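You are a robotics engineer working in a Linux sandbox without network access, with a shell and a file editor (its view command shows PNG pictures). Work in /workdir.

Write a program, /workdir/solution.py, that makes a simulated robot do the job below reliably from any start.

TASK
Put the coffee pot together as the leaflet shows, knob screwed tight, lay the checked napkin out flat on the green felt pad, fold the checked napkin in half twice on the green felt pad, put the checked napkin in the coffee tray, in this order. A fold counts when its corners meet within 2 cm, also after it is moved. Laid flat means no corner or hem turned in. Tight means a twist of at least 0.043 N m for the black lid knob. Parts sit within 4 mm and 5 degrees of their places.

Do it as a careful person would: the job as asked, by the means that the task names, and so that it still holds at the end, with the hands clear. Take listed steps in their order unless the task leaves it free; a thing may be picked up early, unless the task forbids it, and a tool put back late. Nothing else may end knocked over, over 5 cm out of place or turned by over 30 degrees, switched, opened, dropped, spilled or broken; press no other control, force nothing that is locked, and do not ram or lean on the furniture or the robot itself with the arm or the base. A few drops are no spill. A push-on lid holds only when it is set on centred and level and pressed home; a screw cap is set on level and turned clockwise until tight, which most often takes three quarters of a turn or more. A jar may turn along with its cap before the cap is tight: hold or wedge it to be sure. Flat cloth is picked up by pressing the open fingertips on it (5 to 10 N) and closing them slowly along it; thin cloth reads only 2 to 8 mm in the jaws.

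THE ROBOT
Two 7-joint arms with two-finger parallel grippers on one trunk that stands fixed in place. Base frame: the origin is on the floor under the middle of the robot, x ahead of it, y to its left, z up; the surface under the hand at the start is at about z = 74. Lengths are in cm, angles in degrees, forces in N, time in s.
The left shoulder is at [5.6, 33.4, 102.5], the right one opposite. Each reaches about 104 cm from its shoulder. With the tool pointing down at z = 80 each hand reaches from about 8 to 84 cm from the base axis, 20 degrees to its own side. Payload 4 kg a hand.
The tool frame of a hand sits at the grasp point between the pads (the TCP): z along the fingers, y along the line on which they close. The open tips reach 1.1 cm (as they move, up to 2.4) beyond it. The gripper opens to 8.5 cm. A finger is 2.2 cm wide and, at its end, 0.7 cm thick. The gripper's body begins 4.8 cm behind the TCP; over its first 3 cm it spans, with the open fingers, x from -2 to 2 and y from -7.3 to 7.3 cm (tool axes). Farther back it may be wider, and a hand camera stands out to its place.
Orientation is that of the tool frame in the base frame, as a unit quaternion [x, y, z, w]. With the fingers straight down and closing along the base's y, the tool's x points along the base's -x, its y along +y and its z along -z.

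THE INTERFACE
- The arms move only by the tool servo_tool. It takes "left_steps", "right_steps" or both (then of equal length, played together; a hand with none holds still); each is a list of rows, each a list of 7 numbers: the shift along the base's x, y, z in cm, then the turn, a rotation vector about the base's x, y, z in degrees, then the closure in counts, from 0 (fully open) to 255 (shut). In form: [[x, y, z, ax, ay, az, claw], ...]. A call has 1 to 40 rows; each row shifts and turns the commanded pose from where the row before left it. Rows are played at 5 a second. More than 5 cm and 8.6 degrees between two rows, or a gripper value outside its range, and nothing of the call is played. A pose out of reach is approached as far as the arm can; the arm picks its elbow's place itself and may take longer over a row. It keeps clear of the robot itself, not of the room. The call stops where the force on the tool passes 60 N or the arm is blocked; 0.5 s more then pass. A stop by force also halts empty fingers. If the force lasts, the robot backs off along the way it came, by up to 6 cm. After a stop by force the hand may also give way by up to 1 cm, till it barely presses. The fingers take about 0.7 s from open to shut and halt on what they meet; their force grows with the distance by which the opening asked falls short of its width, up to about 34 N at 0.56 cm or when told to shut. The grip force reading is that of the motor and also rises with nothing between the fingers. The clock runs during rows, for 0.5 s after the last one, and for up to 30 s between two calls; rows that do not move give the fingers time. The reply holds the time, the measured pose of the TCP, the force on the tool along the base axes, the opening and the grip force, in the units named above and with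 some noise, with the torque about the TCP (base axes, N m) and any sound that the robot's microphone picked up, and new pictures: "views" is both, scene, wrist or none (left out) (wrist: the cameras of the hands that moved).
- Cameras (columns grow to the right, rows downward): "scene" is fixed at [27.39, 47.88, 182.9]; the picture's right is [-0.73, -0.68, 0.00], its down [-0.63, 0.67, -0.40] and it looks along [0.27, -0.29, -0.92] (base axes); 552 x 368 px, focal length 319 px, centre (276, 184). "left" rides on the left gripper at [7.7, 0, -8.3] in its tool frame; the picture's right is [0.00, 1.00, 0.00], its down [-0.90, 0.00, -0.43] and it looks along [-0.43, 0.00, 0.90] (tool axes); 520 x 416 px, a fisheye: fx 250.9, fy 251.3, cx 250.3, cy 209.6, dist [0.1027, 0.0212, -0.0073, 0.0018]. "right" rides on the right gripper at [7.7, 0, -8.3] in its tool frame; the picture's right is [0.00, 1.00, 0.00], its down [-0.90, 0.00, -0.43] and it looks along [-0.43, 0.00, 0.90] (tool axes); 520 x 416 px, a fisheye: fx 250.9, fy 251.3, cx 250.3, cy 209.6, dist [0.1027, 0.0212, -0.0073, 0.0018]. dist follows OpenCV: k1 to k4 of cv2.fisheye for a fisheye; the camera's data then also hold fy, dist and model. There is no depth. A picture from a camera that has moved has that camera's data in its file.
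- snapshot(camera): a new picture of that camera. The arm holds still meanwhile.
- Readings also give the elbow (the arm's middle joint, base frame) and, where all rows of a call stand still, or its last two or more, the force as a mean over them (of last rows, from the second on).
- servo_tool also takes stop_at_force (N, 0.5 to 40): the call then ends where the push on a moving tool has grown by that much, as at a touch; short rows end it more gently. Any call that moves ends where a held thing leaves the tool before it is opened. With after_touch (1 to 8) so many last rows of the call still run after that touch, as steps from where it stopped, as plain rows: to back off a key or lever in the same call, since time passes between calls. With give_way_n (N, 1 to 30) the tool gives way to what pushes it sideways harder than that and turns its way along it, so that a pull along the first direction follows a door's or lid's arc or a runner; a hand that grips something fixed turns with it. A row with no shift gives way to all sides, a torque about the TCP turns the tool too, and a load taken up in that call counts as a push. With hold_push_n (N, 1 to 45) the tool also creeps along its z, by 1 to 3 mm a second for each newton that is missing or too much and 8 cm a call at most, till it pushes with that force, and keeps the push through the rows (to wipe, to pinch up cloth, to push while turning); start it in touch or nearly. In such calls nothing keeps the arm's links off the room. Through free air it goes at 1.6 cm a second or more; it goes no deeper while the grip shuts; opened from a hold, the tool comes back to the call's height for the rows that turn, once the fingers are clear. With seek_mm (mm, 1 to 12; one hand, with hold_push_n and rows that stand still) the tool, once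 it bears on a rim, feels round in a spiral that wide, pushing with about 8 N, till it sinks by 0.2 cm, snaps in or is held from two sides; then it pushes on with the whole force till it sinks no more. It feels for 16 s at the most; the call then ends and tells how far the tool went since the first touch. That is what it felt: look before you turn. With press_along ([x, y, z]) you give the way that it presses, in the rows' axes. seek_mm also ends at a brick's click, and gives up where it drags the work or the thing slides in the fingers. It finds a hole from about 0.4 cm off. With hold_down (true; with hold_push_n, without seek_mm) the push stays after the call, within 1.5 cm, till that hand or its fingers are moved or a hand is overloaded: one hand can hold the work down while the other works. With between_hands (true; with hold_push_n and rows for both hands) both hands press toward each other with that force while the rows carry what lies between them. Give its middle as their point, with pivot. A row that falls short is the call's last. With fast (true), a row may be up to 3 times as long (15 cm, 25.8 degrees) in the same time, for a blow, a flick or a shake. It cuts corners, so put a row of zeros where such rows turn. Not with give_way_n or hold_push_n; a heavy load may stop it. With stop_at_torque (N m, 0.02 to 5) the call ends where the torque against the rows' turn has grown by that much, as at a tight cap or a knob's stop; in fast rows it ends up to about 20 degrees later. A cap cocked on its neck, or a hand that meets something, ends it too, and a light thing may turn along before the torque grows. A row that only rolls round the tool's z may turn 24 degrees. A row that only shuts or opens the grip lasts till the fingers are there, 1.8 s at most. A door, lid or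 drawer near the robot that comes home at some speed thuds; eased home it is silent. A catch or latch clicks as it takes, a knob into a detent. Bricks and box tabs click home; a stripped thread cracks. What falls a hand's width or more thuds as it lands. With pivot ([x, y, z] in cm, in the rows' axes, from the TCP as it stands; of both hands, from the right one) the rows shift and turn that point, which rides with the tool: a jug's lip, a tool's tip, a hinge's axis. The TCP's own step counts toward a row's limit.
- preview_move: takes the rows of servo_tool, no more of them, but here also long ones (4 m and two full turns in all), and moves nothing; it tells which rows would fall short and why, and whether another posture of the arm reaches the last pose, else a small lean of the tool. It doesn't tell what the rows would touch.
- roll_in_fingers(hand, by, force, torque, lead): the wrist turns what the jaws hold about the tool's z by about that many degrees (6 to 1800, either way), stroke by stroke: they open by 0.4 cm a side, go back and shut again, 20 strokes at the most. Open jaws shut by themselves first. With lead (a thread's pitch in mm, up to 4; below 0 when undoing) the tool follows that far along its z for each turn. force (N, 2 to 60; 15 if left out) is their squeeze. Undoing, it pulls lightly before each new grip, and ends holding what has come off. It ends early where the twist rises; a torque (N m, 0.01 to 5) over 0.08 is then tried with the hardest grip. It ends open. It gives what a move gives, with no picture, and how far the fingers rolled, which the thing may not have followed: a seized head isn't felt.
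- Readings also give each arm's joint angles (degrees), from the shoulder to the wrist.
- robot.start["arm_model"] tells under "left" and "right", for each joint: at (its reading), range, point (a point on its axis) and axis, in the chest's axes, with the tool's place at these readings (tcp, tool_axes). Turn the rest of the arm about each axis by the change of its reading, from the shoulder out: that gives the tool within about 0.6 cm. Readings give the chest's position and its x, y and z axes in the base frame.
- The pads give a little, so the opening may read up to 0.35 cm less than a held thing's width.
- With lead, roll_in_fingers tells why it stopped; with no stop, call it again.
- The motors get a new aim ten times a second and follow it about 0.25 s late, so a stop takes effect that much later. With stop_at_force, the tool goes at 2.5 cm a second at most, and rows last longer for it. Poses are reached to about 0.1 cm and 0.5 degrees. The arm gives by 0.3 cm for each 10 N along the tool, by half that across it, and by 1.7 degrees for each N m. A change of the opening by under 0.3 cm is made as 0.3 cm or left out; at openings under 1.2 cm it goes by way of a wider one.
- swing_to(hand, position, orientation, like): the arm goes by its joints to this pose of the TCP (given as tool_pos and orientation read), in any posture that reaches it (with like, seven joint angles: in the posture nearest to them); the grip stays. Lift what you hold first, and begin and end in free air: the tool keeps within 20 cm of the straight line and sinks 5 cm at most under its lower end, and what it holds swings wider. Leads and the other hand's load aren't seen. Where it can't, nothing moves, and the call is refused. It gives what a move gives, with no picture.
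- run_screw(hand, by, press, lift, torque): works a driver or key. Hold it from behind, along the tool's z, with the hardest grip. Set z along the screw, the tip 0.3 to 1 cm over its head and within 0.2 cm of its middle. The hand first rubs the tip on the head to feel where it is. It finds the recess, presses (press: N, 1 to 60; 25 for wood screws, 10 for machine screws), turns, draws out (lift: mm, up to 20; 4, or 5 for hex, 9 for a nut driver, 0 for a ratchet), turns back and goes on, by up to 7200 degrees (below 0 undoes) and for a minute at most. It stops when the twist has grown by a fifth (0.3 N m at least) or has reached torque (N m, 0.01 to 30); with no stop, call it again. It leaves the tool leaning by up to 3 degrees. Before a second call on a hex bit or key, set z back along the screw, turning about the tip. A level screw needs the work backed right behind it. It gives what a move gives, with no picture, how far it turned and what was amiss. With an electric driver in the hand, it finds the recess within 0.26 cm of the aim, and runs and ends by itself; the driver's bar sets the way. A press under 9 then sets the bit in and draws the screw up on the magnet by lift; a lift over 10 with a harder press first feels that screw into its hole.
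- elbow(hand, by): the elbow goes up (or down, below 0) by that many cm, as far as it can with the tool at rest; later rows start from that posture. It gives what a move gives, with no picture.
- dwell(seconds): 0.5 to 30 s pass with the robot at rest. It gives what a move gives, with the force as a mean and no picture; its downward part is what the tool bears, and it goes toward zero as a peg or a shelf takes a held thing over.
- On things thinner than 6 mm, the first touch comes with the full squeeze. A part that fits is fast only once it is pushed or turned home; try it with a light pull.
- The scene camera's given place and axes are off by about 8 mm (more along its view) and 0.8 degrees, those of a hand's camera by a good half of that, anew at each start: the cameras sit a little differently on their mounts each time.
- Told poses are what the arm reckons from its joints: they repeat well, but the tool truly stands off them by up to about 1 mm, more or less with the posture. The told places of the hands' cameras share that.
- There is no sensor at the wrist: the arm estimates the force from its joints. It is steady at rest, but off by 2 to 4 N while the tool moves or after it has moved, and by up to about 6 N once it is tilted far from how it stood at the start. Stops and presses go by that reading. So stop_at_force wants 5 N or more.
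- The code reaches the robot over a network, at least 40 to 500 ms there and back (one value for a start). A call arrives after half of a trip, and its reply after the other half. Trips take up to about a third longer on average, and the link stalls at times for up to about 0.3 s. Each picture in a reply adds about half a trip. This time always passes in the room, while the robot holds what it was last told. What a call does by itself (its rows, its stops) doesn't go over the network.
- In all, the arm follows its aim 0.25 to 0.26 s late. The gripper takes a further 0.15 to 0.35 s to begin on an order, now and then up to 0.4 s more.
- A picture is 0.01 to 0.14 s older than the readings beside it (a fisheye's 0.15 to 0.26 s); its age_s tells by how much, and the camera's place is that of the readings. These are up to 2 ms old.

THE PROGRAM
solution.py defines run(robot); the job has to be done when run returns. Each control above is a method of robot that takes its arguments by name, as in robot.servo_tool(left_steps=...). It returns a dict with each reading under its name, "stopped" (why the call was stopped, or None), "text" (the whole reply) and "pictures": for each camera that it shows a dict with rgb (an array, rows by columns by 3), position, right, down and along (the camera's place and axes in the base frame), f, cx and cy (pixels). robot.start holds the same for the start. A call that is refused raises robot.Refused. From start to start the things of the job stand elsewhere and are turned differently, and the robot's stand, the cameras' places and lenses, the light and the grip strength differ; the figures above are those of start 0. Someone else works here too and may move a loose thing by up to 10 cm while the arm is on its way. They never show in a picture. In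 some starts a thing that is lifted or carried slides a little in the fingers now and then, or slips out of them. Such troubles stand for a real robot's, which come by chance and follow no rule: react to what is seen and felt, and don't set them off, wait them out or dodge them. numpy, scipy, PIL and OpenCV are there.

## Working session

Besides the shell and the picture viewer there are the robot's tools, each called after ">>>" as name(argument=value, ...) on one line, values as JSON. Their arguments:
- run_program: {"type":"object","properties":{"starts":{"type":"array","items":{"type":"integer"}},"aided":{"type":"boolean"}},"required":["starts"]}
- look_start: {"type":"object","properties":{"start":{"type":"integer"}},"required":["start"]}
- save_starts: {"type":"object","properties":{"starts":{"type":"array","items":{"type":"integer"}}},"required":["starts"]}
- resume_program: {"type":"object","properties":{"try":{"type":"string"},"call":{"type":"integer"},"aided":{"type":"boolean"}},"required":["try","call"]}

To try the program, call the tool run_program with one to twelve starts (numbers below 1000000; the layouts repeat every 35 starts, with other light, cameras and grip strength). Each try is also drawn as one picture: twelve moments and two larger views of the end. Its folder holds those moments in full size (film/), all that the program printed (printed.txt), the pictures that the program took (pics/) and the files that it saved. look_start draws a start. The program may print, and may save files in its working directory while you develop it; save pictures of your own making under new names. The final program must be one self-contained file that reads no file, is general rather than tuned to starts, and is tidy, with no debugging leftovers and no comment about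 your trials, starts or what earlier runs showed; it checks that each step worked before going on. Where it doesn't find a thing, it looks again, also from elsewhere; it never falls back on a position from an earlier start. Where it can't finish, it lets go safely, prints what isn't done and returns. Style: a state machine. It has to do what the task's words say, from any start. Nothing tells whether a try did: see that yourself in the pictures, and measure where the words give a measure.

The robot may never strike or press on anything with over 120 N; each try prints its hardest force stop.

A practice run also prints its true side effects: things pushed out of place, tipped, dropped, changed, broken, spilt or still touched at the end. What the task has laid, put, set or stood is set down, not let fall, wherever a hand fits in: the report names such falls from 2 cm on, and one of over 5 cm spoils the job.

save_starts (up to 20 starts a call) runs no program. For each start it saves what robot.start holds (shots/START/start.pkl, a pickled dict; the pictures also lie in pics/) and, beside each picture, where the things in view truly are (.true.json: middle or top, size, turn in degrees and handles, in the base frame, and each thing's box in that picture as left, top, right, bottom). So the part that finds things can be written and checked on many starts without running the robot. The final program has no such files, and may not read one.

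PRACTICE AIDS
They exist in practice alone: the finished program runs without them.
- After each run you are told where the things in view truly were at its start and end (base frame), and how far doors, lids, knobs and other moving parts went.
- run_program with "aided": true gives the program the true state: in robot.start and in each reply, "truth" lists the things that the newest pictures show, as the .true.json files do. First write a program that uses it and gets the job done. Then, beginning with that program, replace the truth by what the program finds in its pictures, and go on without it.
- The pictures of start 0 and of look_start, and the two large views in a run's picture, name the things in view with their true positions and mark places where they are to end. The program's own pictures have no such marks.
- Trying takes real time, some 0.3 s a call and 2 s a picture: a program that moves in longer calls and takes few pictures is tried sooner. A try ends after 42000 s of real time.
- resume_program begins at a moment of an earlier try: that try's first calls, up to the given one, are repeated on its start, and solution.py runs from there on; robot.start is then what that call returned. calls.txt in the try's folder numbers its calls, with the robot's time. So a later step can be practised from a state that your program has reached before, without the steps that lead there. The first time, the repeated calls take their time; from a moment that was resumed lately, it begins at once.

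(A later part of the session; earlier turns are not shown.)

```bash
cd /workdir && sed -n 960,1380p dev/final.py
```

```text
                with contextlib.suppress(Trouble, self.rig.robot.Refused):
                    self.abandon()
                return False
            try:
                state = state()
            except (Trouble, self.rig.robot.Refused) as trouble:
                print("%s: %s" % (state.__name__, trouble))
                state = self.recover
        return True

    def abandon(self):
        for arm in self.rig.arms:
            self.free_hand(arm)

    def raise_hand(self, arm, by):
        self.rig.move({arm: [arm.within_reach(arm.goal._replace(pos=arm.pos + by * UP))]}, step=1.5)

    def free_hand(self, arm):
        """Opens the fingers a little and draws them back and up."""
        self.rig.grip(arm, min(arm.gap + 1.5, OPEN))
        self.rig.move({arm: [arm.within_reach(arm.goal._replace(pos=arm.pos - 4 * arm.axes[:, 2]))]}, step=1.5)
        self.raise_hand(arm, 5)

    def search_shift(self, state):
        """Nothing at first; then ever other and wider steps aside, for a state that looks for something."""
        return 4 * min(self.visits[state] - 1, 3) * heading(130 * self.visits[state])

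    def view_tray(self, near):
        return self.rig.look(self.rig.right, viewpoint(at(near, TABLE), 40, 0, (30, 0)))

    def sight_tray(self, near):
        tray = find_tray(self.view_tray(near), near, self.room.pad)
        self.room.tray = tray or self.room.tray
        return tray

    def rest_goal(self, arm):
        beside = 0.0 if self.room.pad is None else self.room.pad.centre[1]
        return Goal(np.array([48.0, beside + 36 * arm.side, TABLE + 34]), attitude(0, (14, 0)), OPEN)

    def park(self, arm):
        """Takes the hand to its place of rest. Out of an awkward posture, it rises over everything and swings there."""
        rest = self.rest_goal(arm)
        if abs(arm.axes[1, 2]) < 0.5 and norm(arm.pos - rest.pos) > 2:
            with contextlib.suppress(Trouble):
                self.rig.travel(arm, rest)
        if norm(arm.pos - rest.pos) > 2 or abs(arm.joints[2]) > 25:
            self.raise_hand(arm, max(TABLE + 29 - arm.pos[2], 0))
            self.rig.swing(arm, rest)


class Bearings(Machine):
    """Finds the pad and calibrates both hand cameras on it."""

    def begin(self):
        for arm in self.rig.arms:
            self.rig.swing(arm, self.rest_goal(arm))
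        return self.seek_pad

    def recover(self):
        return self.begin

    def seek_pad(self):
        ahead = np.array([58.0, (0, 15, -15)[(self.visits["seek_pad"] - 1) % 3], TABLE])
        self.room.pad = find_pad(self.rig.look(self.rig.right, viewpoint(ahead, 44)))
        return self.seek_pad if self.room.pad is None else self.calibrate_camera

    def calibrate_camera(self):
        """Looks from far and from near, which tells a shift of the camera from a tilt."""
        arm = self.rig.left if self.rig.right.mount.any() else self.rig.right
        middle = at(self.room.pad.centre, PAD_TOP)
        looks = (0, 10, 36, 80, 8), (-16, 0, 17, 80, 0), (-16, 0, 17, -90, 0), (0, -10, 36, -70, 8), (0, 0, 42, 0, 14)
        views = [self.rig.look(arm, viewpoint(middle + [ahead, aside * arm.side, 0], distance, yaw * arm.side, (lean, 0)))
                 for ahead, aside, distance, yaw, lean in looks]
        mount, pad, misfit = calibrate(views, find_pad(views[-1]) or self.room.pad)
        if misfit > 0.1 or np.abs(mount).max() > 3:
            raise Trouble("the pad's edges do not fit")
        arm.mount, self.room.pad, self.room.napkin = mount, pad, pad.place([-5, -28])
        return self.seek_tray if arm is self.rig.right else None

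    def seek_tray(self):
        if not self.sight_tray(self.room.pad.centre + [22, -32] + self.search_shift("seek_tray")):
            return self.seek_tray
        self.park(self.rig.right)
        return self.calibrate_camera


class Assembly(Machine):
    """Stacks the parts on the pot in the leaflet's order with the left hand, and screws the knob tight."""

    def __init__(self, rig):
        super().__init__(rig)
        self.arm = rig.left
        self.stack = [POT]
        self.feet = {}
        self.spout = heading(0)
        self.held = self.stance = None
        self.sag = 0.0
        self.set_in = self.threaded = False

    @property
    def part(self):
        return LEAFLET[len(self.stack) - 1]

    @property
    def stack_top(self):
        return TABLE + max(part.seat + part.height for part in self.stack)

    def record(self, part, foot):
        self.feet[part] = foot
        self.room.posts[part.name] = [(foot, part.radius, foot[2] + part.height)]
        if part is POT:
            self.room.posts[part.name] += [(foot[:2] + out * self.spout, 1.5, foot[2] + part.height)
                                           for out in (-8.7, -6.5, 6.5, 8.7)]

    def holding(self, part):
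        return self.arm.asked_gap == SHUT and -0.3 < self.arm.gap - part.grasp.width < 0.5

    @property
    def laden(self):
        return self.held is not None and self.arm.asked_gap == SHUT and self.arm.gap > 0.2

    def held_pose(self):
        """The held part's foot and axis in the base frame."""
        foot, axis = self.held
        return self.arm.pos + self.arm.axes @ foot, self.arm.axes @ axis

    def note_held(self, foot, axis):
        self.held = (foot - self.arm.pos) @ self.arm.axes, axis @ self.arm.axes

    def carrying_goal(self, foot, yaw):
        """The goal that holds the part upright with its foot there."""
        axes = attitude(yaw)
        axis = axes @ self.held[1]
        axes = turn(unit(np.cross(axis, UP)) * np.degrees(np.arccos(np.clip(axis[2], -1, 1)))) @ axes
        return Goal(foot - axes @ self.held[0], axes, SHUT)

    def carry(self, part, foot, yaw):
        rim = self.held[0] + part.radius * unit(np.cross(at(heading(np.arange(0, 360, 30)), 0), self.held[1]))
        self.rig.travel(self.arm, self.carrying_goal(foot, yaw), rim, (part.name,), step=3)

    def beside_stack(self, part):
        """A place next to the stack's top and the yaw that faces it, such that the held part passes over little else."""
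        start, options = self.held_pose()[0], []
        for swing in range(-90, 91, 15):
            yaw = bearing(self.arm.outward(self.feet[POT])) + swing
            foot = at(self.feet[POT][:2] - (POT.radius + max(part.radius, 2.5) + 0.7) * heading(yaw), self.stack_top + 2.5)
            rooms = [self.room.clearance(point[None], [part.name]) for point in at(np.linspace(start, foot, 10), TABLE)]
            overlaps = np.maximum(part.radius + 0.5 - np.array(rooms), 0)
            slack = self.arm.slack(self.carrying_goal(foot, yaw))
            options.append((5 * min(slack, 1) - overlaps.mean() - overlaps[-1] - abs(swing) / 200, foot, yaw))
        return max(options, key=lambda option: option[0])[1:]

    def grasp_goal(self, part):
        """The most upright grasp of the part that the arm reaches with room around the hand."""
        foot, grasp, arm = self.feet[part], part.grasp, self.arm
        options = []
        for swing, side, tilt in itertools.product(range(-140, 141, 20), (1, -1), (0, 8, 16, 24)):
            yaw = bearing(arm.outward(foot)) + swing
            axes = attitude(yaw, tilt * heading(yaw))
            tips = foot + at(side * grasp.radius * heading(yaw + 90), part.height - grasp.depth + tilt / 90)
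            goal = Goal(tips - tip_length(grasp.width) * axes[:, 2], axes, grasp.gap)
            room = self.room.clearance(arm.outline(goal), self.beneath(part))
            slack = arm.slack(goal._replace(pos=goal.pos + 4 * UP))
            options.append((min(room, 3) + 5 * min(slack, 0.3) - tilt / 16 - abs(swing) / 200, goal))
        return max(options, key=lambda option: option[0])[1]

    def slanting_approach(self, part):
        """Goals that lead the fingers from aside to the upper end of a part that has fallen over or is hemmed in.

        The hand leans as little as the room allows, both now and when it sets the part down upright.
        """
        (foot, axis, _), grasp, arm = self.stance, part.grasp, self.arm
        tilt = round(np.degrees(np.arccos(axis[2])))
        below = 0 if grasp.radius else grasp.depth / 2
        ways = [bearing(axis)] if tilt else range(0, 360, 15)
        holds = [(1, 0), (-1, 0)] if tilt or grasp.radius else [(0, 0), (0, 15), (0, -15)]
        options = []
        for way, swing, (side, roll), lean in itertools.product(ways, (0, 180), holds, range(max(tilt - 65, 0), 66, 5)):
            axes = attitude(way + swing, -lean * heading(way)) @ turn([roll, 0, 0])
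            touch = foot + (part.height - below) * axis + at(side * grasp.radius * heading(way + 90), 0.25)
            goals = [Goal(touch + (beyond - tip_length(grasp.width)) * axes[:, 2], axes, grasp.gap)
                     for beyond in (-3.8, grasp.depth - below)]
            room = sum(min(self.room.clearance(arm.outline(goal), [part.name]), 2) for goal in goals)
            goals.insert(0, arm.within_reach(goals[0]._replace(pos=goals[0].pos + part.height * UP)))
            slack = min(map(arm.slack, goals + [arm.within_reach(Goal(touch, attitude(way + swing)))]))
            if (tilt - lean if swing else lean) <= CAMERA_LEAN:
                options.append((room + 5 * min(slack, 0.3) - (abs(lean - tilt / 2) + abs(roll)) / 40 - swing / 500, goals))
        return max(options, key=lambda option: option[0])[1]

    def straddling_approach(self, part):
        """Goals that lead the fingers from above to both sides of a fallen part's waist."""
        (foot, axis, _), arm = self.stance, self.arm
        way, square = bearing(axis), round(np.degrees(np.arcsin(axis[2])))
        gap = min(2 * part.radius + 2, OPEN)
        options = []
        for swing, lean, roll in itertools.product((0, 180), range(square, 50, 10), range(-24, 25, 8)):
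            axes = turn(roll * axis) @ attitude(way + swing, lean * heading(way))
            goals = [Goal(foot + FIGURES[part].waist * axis + (beyond - tip_length(gap - 1)) * axes[:, 2], axes, gap)
                     for beyond in (-part.radius - 2, 0.8)]
            room = min(min(self.room.clearance(arm.outline(goal), [part.name]), 2) for goal in goals)
            slack = min(map(arm.slack, goals))
            if arm.outline(goals[1])[:, 2].min() > self.feet[part][2] + 0.1:
                options.append((room + 5 * min(slack, 0.3) - (lean + abs(roll)) / 40, goals))
        return max(options, key=lambda option: option[0])[1]

    def beneath(self, part):
        """The names of the part and of those that it stands on."""
        return [other.name for other, foot in self.feet.items() if norm((foot - self.feet[part])[:2]) < 3]

    def sight(self, view, part, blur=0.0):
        """Follows the part if it has moved by more than the view's blur; how far, or None if it is not there."""
        foot = self.feet[part]
        sighting = find_part([view], part, foot, 3, foot[2])
        moved = norm(sighting.foot - foot)
        if sighting.quality < part.ring.least * (FAINTER if moved < 0.4 else 1):
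            return None
        if moved > blur:
            self.record(part, sighting.foot)
        return moved

    def seize(self, part, approach):
        self.rig.go({self.arm: approach}, stop_at_force=10)
        self.rig.grip(self.arm, SHUT)
        if not self.holding(part):
            raise Trouble("the jaws read %.1f cm on the %s" % (self.arm.gap, part.name))

    def take(self, part):
        """Grips the part, unless a look on the way shows that it stands elsewhere."""
        rig, arm = self.rig, self.arm
        goal = self.grasp_goal(part)
        grip = goal.pos - self.feet[part]
        on_table = self.feet[part][2] < TABLE + 1
        hovers = [Goal(part.height * UP - goal.axes @ [CAMERA_AT[0], 0, 4.5], goal.axes, OPEN),
                  goal._replace(pos=grip + (part.grasp.depth + 0.8) * UP)]
        for hover in hovers:
            hover = arm.within_reach(hover._replace(pos=self.feet[part] + hover.pos))
            if hover.gap == OPEN and (not on_table or self.room.clearance(arm.outline(hover), [part.name]) < 1.5):
                continue
            rig.travel(arm, hover if on_table else hover._replace(pos=hover.pos + 2.5 * UP))
            moved = self.sight(rig.picture(arm), part, 0.45 * (part is KNOB and hover.gap < OPEN)) if on_table else 0
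            if moved is None or moved > 0.7:
                raise Trouble("the %s is not where it was" % part.name)
        goal = goal._replace(pos=self.feet[part] + grip)
        self.seize(part, [goal._replace(pos=at(goal.pos, arm.pos[2] - 0.4)), goal])
        across = (self.feet[part] - arm.pos) @ arm.axes[:, 1]
        self.note_held(self.feet[part] + arm.axes[:, 1] * (np.sign(across) * part.grasp.radius - across), UP)
        self.sag = sag_of(rig.picture(arm), part, self.held_pose()[0])

    def lower(self, *feet):
        """Lowers the held part's foot through these places till it is borne; how far short it stopped."""
        arm = self.arm
        grip = arm.pos - self.held_pose()[0]
        for _ in range(2):
            ahead = [foot for foot in feet[:-1] if foot[2] < self.held_pose()[0][2]] + [feet[-1]]
            self.rig.move({arm: [Goal(foot + grip) for foot in ahead]}, step=0.3, stop_at_force=7)
            if self.held_pose()[0][2] - feet[-1][2] < 0.15:
                break
        return self.held_pose()[0][2] - feet[-1][2]

    def wiggle(self, foot):
        """Lets the held part down from this place of its foot in small circles, wider at each try, in which it finds a narrow fit."""
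        start, radius = foot + self.arm.pos - self.held_pose()[0], np.interp(self.visits["seat"], [1, 4], [0.25, 0.55])
        circles = [Goal(start + at(radius * heading(45 * k), -k / 48)) for k in range(38)]
        self.rig.move({self.arm: circles}, step=0.4, stop_at_force=12)

    def let_go(self, part):
        foot = self.held_pose()[0]
        self.rig.grip(self.arm, max(self.arm.gap, part.grasp.width) + 1.4)
        self.held = None
        self.record(part, foot)
        rise = part.grasp.depth + (3.5 if part is TAMPER else 1.5)
        self.raise_hand(self.arm, rise + 0.5)

    def set_down(self, offsets, yaws):
        """Sets the held part down at the offset from the pad's middle, and with the yaw, that leave most room."""
        def merit(spot, yaw):
            goal = self.carrying_goal(spot, yaw)
            room, hand_room = (self.room.clearance(points, [self.part.name]) for points in (spot[None], self.arm.outline(goal)))
            return min(room, 3 * hand_room, 3 * self.arm.slack(goal)) - norm(spot) / 20 - abs(yaw) / 100

        spots = [at(xy, self.room.ground(xy)) for xy in self.room.pad.centre + list(offsets)]
        spot, yaw = max(itertools.product(spots, yaws), key=lambda option: merit(*option))
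        self.carry(self.part, spot + 2 * UP, yaw)
        self.lower(spot)
        self.let_go(self.part)
        self.record(self.part, spot)

    def look_down_on(self, target, closely=False):
        """A look with the fingers higher than all that may stand around, or a closer one where there is room."""
        near, far = (viewpoint(target, distance, bearing(self.arm.outward(target)))
                     for distance in (19, max(23, self.stack_top + 15 - target[2])))
        return self.rig.look(self.arm, near if closely and self.room.clearance(self.arm.outline(near)) > 2 else far)

    # The states.

    def begin(self):
        return self.survey

    def recover(self):
        if self.laden:
            return self.set_aside
        self.held = None
        self.free_hand(self.arm)
        near_stack = POT in self.feet and norm((self.arm.pos - self.feet[POT])[:2]) < 10
        if self.visits["recover"] % 3 == 0:
            self.park(self.arm)
        return self.screw if self.threaded else self.inspect if near_stack else self.survey

    def abandon(self):
        if self.laden:
            self.set_aside()
        super().abandon()

    def survey(self):
        """Finds the pot and the loose parts; where one is missing, it looks again, also over the pad and on the stack."""
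        again = self.visits["survey"] > 1
        lookouts = [((-8, 36), (14, 0)), ((10, 38), (25, 0)), ((0, 52), (14, 10))] + [((-4, 8), (14, 0))] * again
        centre = self.room.pad.centre + 4 * again * heading(130 * self.visits["survey"])
        views = [self.rig.look(self.arm, viewpoint(at(centre + offset, TABLE), 40, 0, lean)) for offset, lean in lookouts]
        middle, half = self.room.pad.centre + [1, 38 - 12 * again], (23, 28 + 12 * again)
        found = []
        for part in (POT, LID, CHAMBER, SIEVE, TAMPER, KNOB):
            if part in self.stack[1:]:
                continue
            shown = self.topmost if part is POT else part
            sighting = find_part(views, shown, middle, half, TABLE + shown.seat * (part is POT), found)
            if sighting.quality < 1.5 * shown.ring.least:
                view = self.look_down_on(sighting.foot + shown.height * UP)
                sighting = find_part([view], shown, sighting.foot, 4, sighting.foot[2])
            if sighting.quality < shown.ring.least and part is CHAMBER:
                sighting = sighting._replace(foot=find_blue_body(views, middle, half, found))
            if sighting.quality < shown.ring.least and part not in FIGURES:
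                if part in (POT, self.part):
                    return self.inspect if again and POT in self.feet else self.survey
                continue
            found.append((part, at(sighting.foot, TABLE if part is POT else self.room.ground(sighting.foot))))
            if part is POT:
                self.spout = spout_line(views, found[0][1])
                self.shift_stack(shown, sighting.foot)
            else:
                self.record(*found[-1])
        return self.measure_pot if len(self.stack) == 1 else self.appraise

    @property
    def topmost(self):
        return max(self.stack, key=lambda part: part.seat + part.height)

    def shift_stack(self, part, foot):
        """Follows the whole stack if one of its parts shows that it has been moved."""
        if POT not in self.feet:
            self.record(POT, foot)
        shift = at(foot - self.feet[part], 0)
        if norm(shift) > 0.6:
            for member in self.stack:
                self.record(member, self.feet[member] + shift)
        return norm(shift) > 0.6

    def measure_pot(self):
        moved = self.sight(self.look_down_on(at(self.feet[POT], self.stack_top)), POT)
        if moved is None:
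            return self.survey
        return self.draw_pot if norm(self.overreach()) > 0.6 else self.appraise

    def overreach(self):
        """The shift of the pot that lets an upright hand work on top of the stack."""
        top = Goal(at(self.feet[POT], TABLE + 26), attitude(0))
        return self.arm.within_reach(top).pos - top.pos

    def draw_pot(self):
        shift = self.overreach()
        self.take(POT)
        start = self.arm.pos + 0.6 * UP
        self.rig.move({self.arm: [Goal(start), Goal(start + shift + 0.5 * unit(shift))]}, step=0.5)
        self.lower(at(self.held_pose()[0], TABLE))
        self.let_go(POT)
        self.record(POT, at(self.feet[POT], TABLE))
        return self.measure_pot

    def appraise(self):
        """Looks whether the next part has fallen over. An upturned knob takes two quarter turns, the first in any direction."""
        part = self.part
        if part not in FIGURES:
            return self.pick if part in self.feet else self.survey
        view = self.look_down_on(self.feet[part] + part.height * UP, part is KNOB)
        foot, axis, quality = self.stance = find_stance(view, part, self.feet[part])
        if axis[2] == 1 and find_part([view], KNOB_HOLE, foot, 0.2, foot[2]).quality > KNOB_HOLE.ring.least:
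            axis = at(unit((foot - self.feet[POT])[:2]), 0)
            self.stance = Sighting(foot + part.height / 2 * (UP - axis), axis, quality)
        if axis[2] < 1 and quality > FIGURES[part].least:
            return self.fetch_out
        return self.survey if self.sight(view, part) is None else self.pick

    def fetch_out(self):
        part, arm = self.part, self.arm
        above, ready, goal = self.slanting_approach(part)
        if self.stance.axis[2] < 1 and min(arm.slack(ready), arm.slack(goal)) < 0:
            return self.bring_near
        self.rig.travel(arm, above)
        self.seize(part, [ready, goal])
        self.note_held(*self.stance[:2])
        self.rig.go({arm: [Goal(ready.pos), Goal(above.pos)]}, step=1)
        return self.set_aside

    def bring_near(self):
        """Carries a fallen part that is too far out to be righted over to the pad, with its top toward the robot."""
        (foot, axis, _), part, arm = self.stance, self.part, self.arm
        ready, goal = self.straddling_approach(part)
        self.rig.travel(arm, ready)
        self.rig.go({arm: [goal]}, stop_at_force=10)
        self.rig.grip(arm, SHUT)
        self.note_held(at(foot + part.height / 2 * axis, self.feet[part][2]), UP)
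        if arm.gap < part.radius:
            raise Trouble("the jaws read %.1f cm across the %s" % (arm.gap, part.name))
        self.raise_hand(arm, 2.5)
        self.set_down([(-8, 8)], wrap(yaw_and_lean(goal.axes)[0] - bearing(axis) + np.array([150, 180, 210])))
        self.raise_hand(arm, part.radius)
        return self.appraise

    def pick(self):
        part, arm, foot = self.part, self.arm, self.feet[self.part]
        on_stack = foot[2] > TABLE + 1
```

```bash
cd /workdir && sed -n 1380,1800p dev/final.py
```

```text
        on_stack = foot[2] > TABLE + 1
        if not on_stack and self.room.clearance(arm.outline(self.grasp_goal(part)), [part.name]) < 0.5:
            self.stance = Sighting(foot, UP, 1.0)
            return self.fetch_out
        self.take(part)
        self.rig.go({arm: [Goal(arm.pos + (max(self.stack_top - foot[2], 0) * on_stack + 2.5) * UP)]}, step=1)
        return self.set_aside if on_stack or (part is KNOB and self.held[1][2] > -0.998) else self.offer

    def set_aside(self):
        """Stands the part on the table, to take it afresh."""
        self.set_down(itertools.product(range(-14, 7, 4), range(26, 51, 4)), (0, 90, -90))
        return self.survey

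    def offer(self):
        """Holds the part beside the stack, where one picture shows both."""
        part = self.part
        self.carry(part, *self.beside_stack(part))
        if not self.holding(part):
            raise Trouble("the %s has slipped out" % part.name)
        view = self.rig.picture(self.arm)
        below = find_part([view], self.topmost, self.feet[self.topmost], 11, self.feet[self.topmost][2])
        if below.quality < self.topmost.ring.least:
            raise Trouble("the pot is not where it was")
        if self.shift_stack(self.topmost, below.foot):
            return self.set_aside if part is CHAMBER and norm(self.overreach()) > 0.6 else self.offer
        slid = sag_of(view, part, self.held_pose()[0]) - self.sag
        if slid > 0.3 and part in (CHAMBER, SIEVE):
            self.note_held(self.held_pose()[0] - slid * UP, UP)
        self.record(self.topmost, below.foot if self.topmost is not POT else (below.foot + self.feet[POT]) / 2)
        return self.start_thread if part is KNOB else self.seat

    def seat(self):
        """Enters the mouth below at its middle, and comes to rest on the pot's axis."""
        part, arm = self.part, self.arm
        mouth = at(self.feet[self.topmost], self.stack_top)
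        over = self.carrying_goal(mouth + 2 * UP, bearing(arm.outward(mouth)))
        self.rig.go({arm: [over]}, step=2, rest=1)
        self.lower(mouth + 0.7 * UP, at(mouth, TABLE + part.seat + 1.45))
        if part in (TAMPER, SIEVE) or self.visits["seat"] > 1:
            self.wiggle(at(mouth, self.held_pose()[0][2]))
        short = self.lower(at(mouth, TABLE + part.seat + 0.5), at(self.feet[POT], TABLE + part.seat))
        if short > (2.0 if part is TAMPER else 0.45):
            self.rig.move({arm: [over]}, step=1)
            return self.offer if self.visits["seat"] % 2 else self.set_aside
        self.let_go(part)
        self.set_in = True
        return self.inspect

    def inspect(self):
        """Looks whether the part sits in its place, or lies on top of the stack."""
        part = self.part
        view = self.look_down_on(at(self.feet[POT], max(self.stack_top, TABLE + part.seat + part.height)))
        shown = TAMPER_HEAD if part is TAMPER else part
        seated = find_part([view], shown, self.feet[POT], 2 if part in (TAMPER, KNOB) else 11, TABLE + part.seat)
        play, least = 0.65 if part in (LID, KNOB) else 0.45, shown.ring.least * (FAINTER if part is KNOB else 1)
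        sits = self.set_in and seated.quality > least and norm((seated.foot - self.feet[POT])[:2]) < play
        if sits and part is TAMPER:
            disc = find_part([view], TAMPER_DISC, seated.foot, 1.5, seated.foot[2])
            sits = disc.quality < TAMPER_DISC.ring.least or norm(disc.foot - seated.foot) < 0.4
        if sits:
            self.record(part, seated.foot)
            self.stack.append(part)
            self.visits.clear()
            self.set_in = False
            return None if part is KNOB else self.appraise
        self.set_in = False
        if self.threaded:
            return self.screw
        atop = find_part([view], part, self.feet[POT], min(part.radius + 1.7, 5), self.stack_top)
        best = max(seated, atop, key=lambda sighting: sighting.quality)
        if best.quality < part.ring.least:
            return self.survey
        self.record(part, best.foot)
        return self.pick

    def twist(self, angle, push):
        """Turns the knob clockwise while pressing, so that friction holds the lid."""
        count = int(angle / 12) + 1
        row = [0.0, 0.0, 0.0, *map(float, self.arm.axes[:, 2] * angle / count), counts(SHUT)]
        stopped = self.rig.play({self.arm: [[0.0] * 6 + [counts(SHUT)]] * 3 + [row] * count}, hold_push_n=push)
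        if stopped:
            raise Trouble(stopped)

    def start_thread(self):
        """Sets the knob on the stud and gives it a first turn; it has caught if the lid then rises with it."""
        rig, arm, lid = self.rig, self.arm, self.feet[LID]
        over = self.carrying_goal(at(lid, self.stack_top + 1.5), bearing(arm.outward(lid)) + STROKE / 2)
        rig.go({arm: [over._replace(pos=at(arm.pos, over.pos[2])), over]}, step=2)
        rig.settle(arm, over)
        short = self.lower(at(lid, TABLE + KNOB.seat + THREAD))
        if short > 0.2 or self.visits["start_thread"] > 1:
            rig.play({arm: [[0.0] * 6 + [counts(SHUT)]] * 3}, hold_push_n=6, seek_mm=3)
        self.twist(STROKE, 5)
        low = arm.pos
        rig.settle(arm, Goal(low + 1.7 * UP), step=0.5)
        view = rig.picture(arm)
        stayed, risen = (find_part([view], LID, lid, 0.5, lid[2] + rise).quality for rise in (0, 1.7))
        if risen < stayed:
            return self.offer
        rig.move({arm: [Goal(low + 0.1 * UP)]}, step=0.3, stop_at_force=10)
        self.held, self.threaded = None, True
        return self.screw

    def screw(self):
        """Runs the knob down with a turn to spare, then presses harder: the lid slips only above the wanted twist."""
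        rig, arm = self.rig, self.arm
        grip = at(self.feet[POT], TABLE + KNOB.seat + KNOB.height - 1.2 + tip_length(KNOB.grasp.width))
        middle, loose = bearing(arm.outward(grip)), KNOB.grasp.width + 1.7
        if norm(arm.pos - grip) > 2:
            rig.travel(arm, Goal(grip + 2.5 * UP, attitude(middle), loose))
        for angle, push in [(STROKE, 5)] * 6 + [(45, 12)] * 2:
            rig.grip(arm, loose)
            rig.move({arm: [Goal(grip + push / 15 * UP, attitude(middle + angle / 2))]})
            rig.settle(arm, Goal(grip))
            rig.grip(arm, SHUT)
            if not self.holding(KNOB):
                self.threaded = False
                raise Trouble("the knob is not on the lid")
            self.twist(angle, push)
        rig.settle(arm, Goal(grip + 0.1 * UP), step=0.3)
        self.note_held(at(grip, TABLE + KNOB.seat), UP)
        self.let_go(KNOB)
        self.set_in = True
        return self.inspect


# ---------------------------------------------------------------- handling the napkin

# A pinch of cloth: the middle between the fingertips, the bearing along which they close, their opening, the roll
# that sets the finger behind that bearing a little lower, and how far the wrist is to turn afterward.
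Nip = namedtuple("Nip", "place across gap roll rotation", defaults=(0.0, 0.0))


def fingertips_at(point, axes, gap):
    """The goal that has the middle between the fingertips over the point, and their edges at its height."""
    return Goal(point - tip_length(gap) * axes[:, 2] + np.abs(axes[2, :2]) @ [1.1, 0.5] * UP, axes, gap)


def holds_cloth(arm):
    return arm.asked_gap == SHUT and 0.05 < arm.gap < 1.5


class ClothWork(Machine):
    """The moves that the machines which handle the napkin share."""

    def __init__(self, rig):
        super().__init__(rig)
        self.pad = rig.room.pad
        self.lookouts = itertools.cycle([self.pad.centre, self.room.tray.centre, *self.pad.place([(-5, -32), (-8, 20)])])

    def ease(self, arm, goal):
        """How well a goal suits the arm; below zero it is out of reach or too near something."""
        camera = (goal.pos + WRIST_AND_CAMERA @ goal.axes.T)[:, 2].min() - PAD_TOP
        return min(arm.slack(goal), self.room.clearance(arm.outline(goal)) - 1.0, camera - 1.0, 2.0)

    def is_clear(self, paths):
        return all(self.room.clearance(arm.outline(goal)) > 0.7 and arm.slack(goal) > -0.3
                   for arm, path in paths.items() for goal in path)

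    def holding_goal(self, arm, tips, yaw, lean=(0, 0)):
        """The goal with the fingertips there that suits the arm, and leans as nearly as it can by lean."""
        changes = [np.zeros(2)] + [tilt * heading(way) for tilt in (12, 24, 36, 48) for way in range(0, 360, 45)]
        goals = [(norm(change), fingertips_at(tips, attitude(yaw, lean + change), SHUT)) for change in changes
                 if np.isclose(arm.unwound(yaw, tips, lean + change), arm.unwound(yaw, tips, lean))]
        return max(goals, key=lambda option: self.ease(arm, option[1]) - option[0] / 30)[1]

    def hover(self, goals):
        """Takes the hands over {arm: goal}, first the one that the other is less in the way of."""
        over = {arm: arm.within_reach(goal._replace(pos=goal.pos + 6 * UP)) for arm, goal in goals.items()}
        now = {arm: arm.goal for arm in self.rig.arms}
        for arm in sorted(over, key=lambda arm: -room_between(now | {arm: over[arm]})):
            self.rig.travel(arm, over[arm])

    def check_hold(self, arms):
        if not all(map(holds_cloth, arms)):
            raise Trouble("the fingers do not hold the cloth")

    def bear(self, paths, **options):
        """Carries the cloth along {arm: goals}. Cloth that settles in the jaws stops the robot, so it sets out again."""
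        for _ in range(4):
            stopped = self.rig.move(paths, **options)
            if not stopped:
                return
            if max(norm(arm.force) for arm in paths) > 12:
                break
            paths = {arm: path[int(np.argmin([norm(goal.pos - arm.pos) for goal in path])):] for arm, path in paths.items()}
            paths = {arm: path[-min(map(len, paths.values())):] for arm, path in paths.items()}
        raise Trouble(stopped)

    def release(self, arms):
        """Opens the fingers, with the lower one staying where it is, and draws them back."""
        paths = {}
        for arm in arms:
            opened = arm.pos + 1.3 * arm.axes[2, 1] * arm.axes[:, 1]
            clear = opened - 4.5 * arm.axes[:, 2]
            paths[arm] = [arm.within_reach(Goal(pos, arm.axes, 2.8)) for pos in [opened] * 4 + [clear, clear + 3 * UP]]
        self.bear(paths, step=1.0)

    def shove(self, poses, touches, gap=SHUT, yaw=0):
        """Slides the cloth through the poses (x, y, yaw), pressing lightly as near {arm: place on the cloth} as there is room."""
        frames = [Rectangle(pose[:2], pose[2], None) for ends in itertools.pairwise(poses) for pose in np.linspace(*ends, 4)]
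        for shift in np.array([(0, 0), (0, -2), (0, -4), (-4, -4), (-7, -4)]):
            paths = {arm: [fingertips_at(at(frame.place(touch + shift), PAD_TOP + 0.25), attitude(frame.yaw + yaw), gap)
                           for frame in frames] for arm, touch in touches.items()}
            if self.is_clear(paths):
                break
        else:
            raise Trouble("there is no room to slide the napkin")
        self.hover({arm: path[0] for arm, path in paths.items()})
        self.rig.move({arm: [Goal(path[0].pos + UP), path[0]] for arm, path in paths.items()})
        self.rig.move({arm: [path[0]] * 2 + path for arm, path in paths.items()}, step=1.0, hold_push_n=7)
        self.rig.move({arm: [Goal(arm.pos + 5 * UP)] for arm in paths})

    def view_napkin(self):
        self.park(self.rig.left)
        lean = np.interp(self.room.napkin[0], [64, 88], [8, 30])
        return self.rig.look(self.rig.right, viewpoint(at(self.room.napkin - [4, 0], PAD_TOP), 42, 0, (lean, 0)))

    def look_at_cloth(self):
        """Looks where the napkin is expected, and from there on until all of it is in the picture."""
        for _ in range(4):
            view = self.view_napkin()
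            try:
                cloth = Cloth(view, self.room.napkin, self.room)
            except Trouble:
                self.room.napkin = next(self.lookouts)
                continue
            astray, self.room.napkin = norm(cloth.centre - self.room.napkin), cloth.centre
            if astray < (15 if cloth.whole else 4):
                return cloth
        raise Trouble("the napkin is not in sight")

    def abandon(self):
        """Sets down whatever cloth is still held before it lets go."""
        holders = [arm for arm in self.rig.arms if holds_cloth(arm) and arm.pos[2] > PAD_TOP + 8]
        for height in range(5, 25, 3) if holders else ():
            onto_table = max(self.pad.centre[0] - 8 - min(arm.pos[0] for arm in holders), 0)
            goals = {arm: arm.goal._replace(pos=at(arm.pos[:2] + [onto_table, 0], PAD_TOP + height)) for arm in holders}
            if all(self.ease(arm, goal) > 0 for arm, goal in goals.items()):
                self.rig.move({arm: [goal] for arm, goal in goals.items()}, step=2)
                break
        super().abandon()

    def recover(self):
        self.abandon()
        for arm in self.rig.arms:
            self.park(arm)
        return self.begin


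class Spreading(ClothWork):
    """Lifts the napkin by ever better points and lays it out again, until it lies flat on the pad."""

    patience = 48

    def __init__(self, rig):
        super().__init__(rig)
        self.home = self.pad.place([-1, -1.2])
        self.cloth = self.shape = self.plan = None
        self.misses = self.strokes = self.slides = 0
        self.laid = False
        self.areas = []
        self.chance = np.random.default_rng(0)

    def nip_at(self, tip):
        """A pinch of the very tip, with one finger beside the cloth; after a miss, askew or with both fingers on it."""
        inside, skew, gap, roll = ((1.6, 0, 4.6, 2.5), (1.5, 25, 5, 2), (1.5, -25, 5, 2), (4, 45, 4, 0))[self.misses % 4]
        return Nip(tip.place + inside * heading(tip.inward + skew * (roll > 0)), tip.inward + skew, gap, roll)

    def worth(self, one, other):
        """How good two tips are to lift the napkin by.

        Best are the two ends of one hem. Where a last flaw persists, those that have trailed so far take their turn.
        """
        span = other.place - one.place
        beside = np.mean((self.cloth.cells - one.place) @ heading(bearing(span) + 90) > 0)
        beside = min(beside, 1 - beside)
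        if not 17 < norm(span) < 38 or beside > 0.3:
            return -np.inf
        corners = np.clip((np.array([one.likeness, other.likeness]) - 0.3) / 0.45, 0, 1)
        one_hem = corners.min() * (abs(one.stripes - other.stripes) == 1)
        persists = sum(area > 0.8 * SIDE ** 2 for area in self.areas) > 2
        return (corners.sum() + 0.5 * one_hem - 1.5 * beside + min(norm(span), 30) / 30 + 0.3 * abs(unit(span)[1])
                - (one.place[0] + other.place[0]) / (20 if persists else 400) + 0.2 * max(self.misses - 1, 0) * self.chance.normal())

    def pinch_options(self, arm, nip):
        """(merit, goal) for each way in which the arm can make the nip."""
        ground = min(self.room.ground(nip.place + out * heading(nip.across)) for out in (-2.5, 2.5))
        for yaw, tilt in itertools.product((nip.across - 90, nip.across + 90), range(-36, 37, 12)):
            lean = tilt * heading(nip.across - 90) + nip.roll * heading(nip.across)
            goal = fingertips_at(at(nip.place, ground + 0.05), attitude(yaw, lean), nip.gap)
            ease = min(arm.slack(goal._replace(pos=goal.pos + 3 * UP)), self.ease(arm, goal))
            wound = abs(arm.unwound(yaw, nip.place) + nip.rotation + 15 * arm.side)
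            if ease > 0:
                yield ease - abs(tilt) / 6 - max(wound - 100, 0) / 15, goal

    def plan_pinch(self, nips):
        """The easiest {arm: goal} for the pinches {arm: nip}; None if there is none."""
        plans = []
        for choice in itertools.product(*(self.pinch_options(arm, nip) for arm, nip in nips.items())):
            merits, goals = zip(*choice)
            plans.append((sum(merits), dict(zip(nips, goals))))
        return next((goals for _, goals in sorted(plans, key=lambda plan: -plan[0]) if room_between(goals) > 1), None)

    def plan_lay(self, one, other):
        """The pinches of two tips, and how far each hand then turns for the napkin to trail toward the robot."""
        for left, right in sorted(((one, other), (other, one)), key=lambda pair: -pair[0].place[1]):
            swing = wrap(90 - bearing(left.place - right.place))
            turned_over = (self.cloth.centre - right.place) @ heading(-swing) > 0
            nips = {self.rig.left: self.nip_at(left), self.rig.right: self.nip_at(right)}
            rotations = {arm: swing - turned_over * np.clip(2 * wrap(nip.across + swing), -80, 80) for arm, nip in nips.items()}
            nips = {arm: nip._replace(rotation=rotations[arm]) for arm, nip in nips.items()}
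            if abs(swing) < 115 and (goals := self.plan_pinch(nips)):
                return goals, rotations
        return None

    def pinch(self, goals):
        """Presses the open fingertips on the cloth at {arm: goal}, shuts them slowly and lifts a little."""
        self.misses += 1
        self.hover(goals)
        self.rig.move({arm: [goal._replace(pos=goal.pos + UP), goal] for arm, goal in goals.items()})
        for share in (0.35, 0.0):
            rows = {arm: [[0.0, 0.0, -0.001 * bool(k), 0.0, 0.0, 0.0, counts(np.interp(k, [0, 5], [arm.gap, share * goal.gap]))]
                          for k in range(8)] for arm, goal in goals.items()}
            self.rig.play(rows, hold_push_n=7)
        self.bear({arm: [Goal(goal.pos + 3 * UP)] for arm, goal in goals.items()}, step=1.5)
        self.check_hold(goals)

    def abreast(self, yaws, width, *stations, shift=(0, 0)):
        """Paths that take the hands, turned to {arm: yaw} and so wide apart, through the stations (ahead on the pad, height)."""
        middle = self.pad.centre + [0, min(14.7 - width / 2, -0.7)] + shift
        return {arm: [self.holding_goal(arm, at(middle + [x, arm.side * width / 2], PAD_TOP + z), yaw) for x, z in stations]
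                for arm, yaw in yaws.items()}

    def laying_paths(self, yaws, width):
        """Paths across the pad, shifted where the hands need more room to pass the pot, the tray or each other."""
        options = []
        for shift in sorted(itertools.product((0, -4, -8, -12), (0, -2, -5, 3)), key=norm):
            paths = self.abreast(yaws, width, (-8, 7), (3, 4), (8, 2.5), (13.5, 1), shift=shift)
            rooms = [room_between(dict(zip(paths, goals))) for goals in zip(*paths.values())]
            rooms += [self.ease(arm, goal._replace(gap=2.8)) for arm, path in paths.items() for goal in path]
            options.append((min(rooms) - norm(shift) / 20, paths))
            if min(rooms) > 0:
                return paths
        return max(options, key=lambda option: option[0])[1]

    def stroking_paths(self, arm, corner, centre):
        """Paths on which the arm strokes a corner out toward its tip, while the other hand holds the napkin down."""
        holder, inward = self.rig.other(arm), unit(centre - corner)
        end = self.holding_goal(arm, at(corner - 1.5 * inward, PAD_TOP), wrap(bearing(inward) + 90, 180))
        press = self.holding_goal(holder, at(centre + 14 * inward, PAD_TOP - 0.2), 0, (0, -12 * holder.side))
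        stations = (8.5, 1.5), (8.5, 0.35), (4.5, 0.35), (1.5, 0.25), (0, 0.25), (0, 3)
        return {arm: [end._replace(pos=end.pos + at(inside * inward, height)) for inside, height in stations],
                holder: [press._replace(pos=press.pos + height * UP) for _, height in stations]}

    def slide(self, *poses):
        self.shove(poses, {arm: [0, 10 * arm.side] for arm in self.rig.arms})

    # The states.

    def begin(self):
        self.laid = False
        return self.assess

    def assess(self):
        self.cloth = cloth = self.look_at_cloth()
        self.shape = shape = cloth.quadrangle()
        square = np.abs(shape.hems - SIDE).max() < 1.5 and shape.waviness < 1.6 and shape.missing.max() < 3.5
        if self.laid and square and self.slides < 5:
            astray = norm(shape.centre - self.home) > 1 or abs(shape.yaw) > 2
            if abs(shape.yaw) > 5 or (astray and self.pad.beyond(shape.corners).max() > -1.3):
                return self.square_up
            if shape.missing.max() < (0.8 + 0.1 * min(self.visits["smooth"], 5) if self.strokes else CURLED) and shape.waviness < 1.0:
                return None
            if shape.missing.max() >= CURLED and self.strokes < 2:
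                return self.smooth
        self.strokes = self.slides = 0
        self.areas.append(cloth.area)
        stuck = len(self.areas) > 3 and max(self.areas[-3:]) < min(self.areas[-4] + 40, 0.7 * SIDE ** 2)
        if cloth.area > 0.31 * SIDE ** 2 and not stuck:
            pairs = [(self.worth(*pair), pair) for pair in itertools.combinations(cloth.tips(), 2)]
            for worth, pair in sorted(pairs, key=lambda option: -option[0]):
                self.plan = np.isfinite(worth) and self.plan_lay(*pair)
                if self.plan:
                    return self.lay_by_two
        self.areas.clear()
        return self.lay_by_one

    def lay_by_one(self):
        """Hangs the napkin from one tip, which undoes its tangles, and draws it out along the pad."""
        arm, middle = self.rig.right, self.cloth.centre
        tips = sorted(self.cloth.tips(), key=lambda tip: -max(tip.likeness, 0.5) + (self.misses > 1) * self.chance.normal())
        nips = [self.nip_at(tip)._replace(rotation=wrap(-90 - tip.inward, 180)) for tip in tips]
        inner = sorted(self.cloth.cells[::len(self.cloth.cells) // 40 + 1], key=lambda place: norm(place - middle))
        for nip in nips + [Nip(place, bearing(arm.outward(place)) + 90, 5) for place in inner]:
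            if goals := self.plan_pinch({arm: nip}):
                break
        else:
            raise Trouble("no part of the napkin is within reach")
        self.pinch(goals)
        yaw = yaw_and_lean(arm.axes)[0] + nip.rotation
        end = at(self.pad.centre + [-3, 14], PAD_TOP + 1)
        way = [at(nip.place, PAD_TOP + 36), end + [0, -45, 46], end + [0, -22, 23], end]
        self.bear({arm: [self.holding_goal(arm, point, yaw) for point in way[:2]]}, rest=3)
        self.check_hold([arm])
        self.bear({arm: [self.holding_goal(arm, point, yaw) for point in way[2:]]}, step=3.5)
        self.release([arm])
        self.misses = 0
        self.room.napkin = end[:2] + [0, -18]
        return self.assess

    def lay_by_two(self):
        """Hangs the napkin from two tips, pulls it taut, and draws it onto the pad over the table's edge."""
        rig, (goals, rotations) = self.rig, self.plan
        self.pinch(goals)
        self.room.napkin = self.pad.centre
        yaws = {arm: arm.unwound(yaw_and_lean(arm.axes)[0], arm.pos) for arm in goals}
        between = (rig.left.pos + rig.right.pos) / 2
        width = max(norm(rig.left.fingertips - rig.right.fingertips) - 2, 17)
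        self.bear({arm: [arm.within_reach(Goal(at(0.95 * arm.pos + 0.05 * between, PAD_TOP + 14), arm.axes))] for arm in goals})
        self.check_hold(goals)
```

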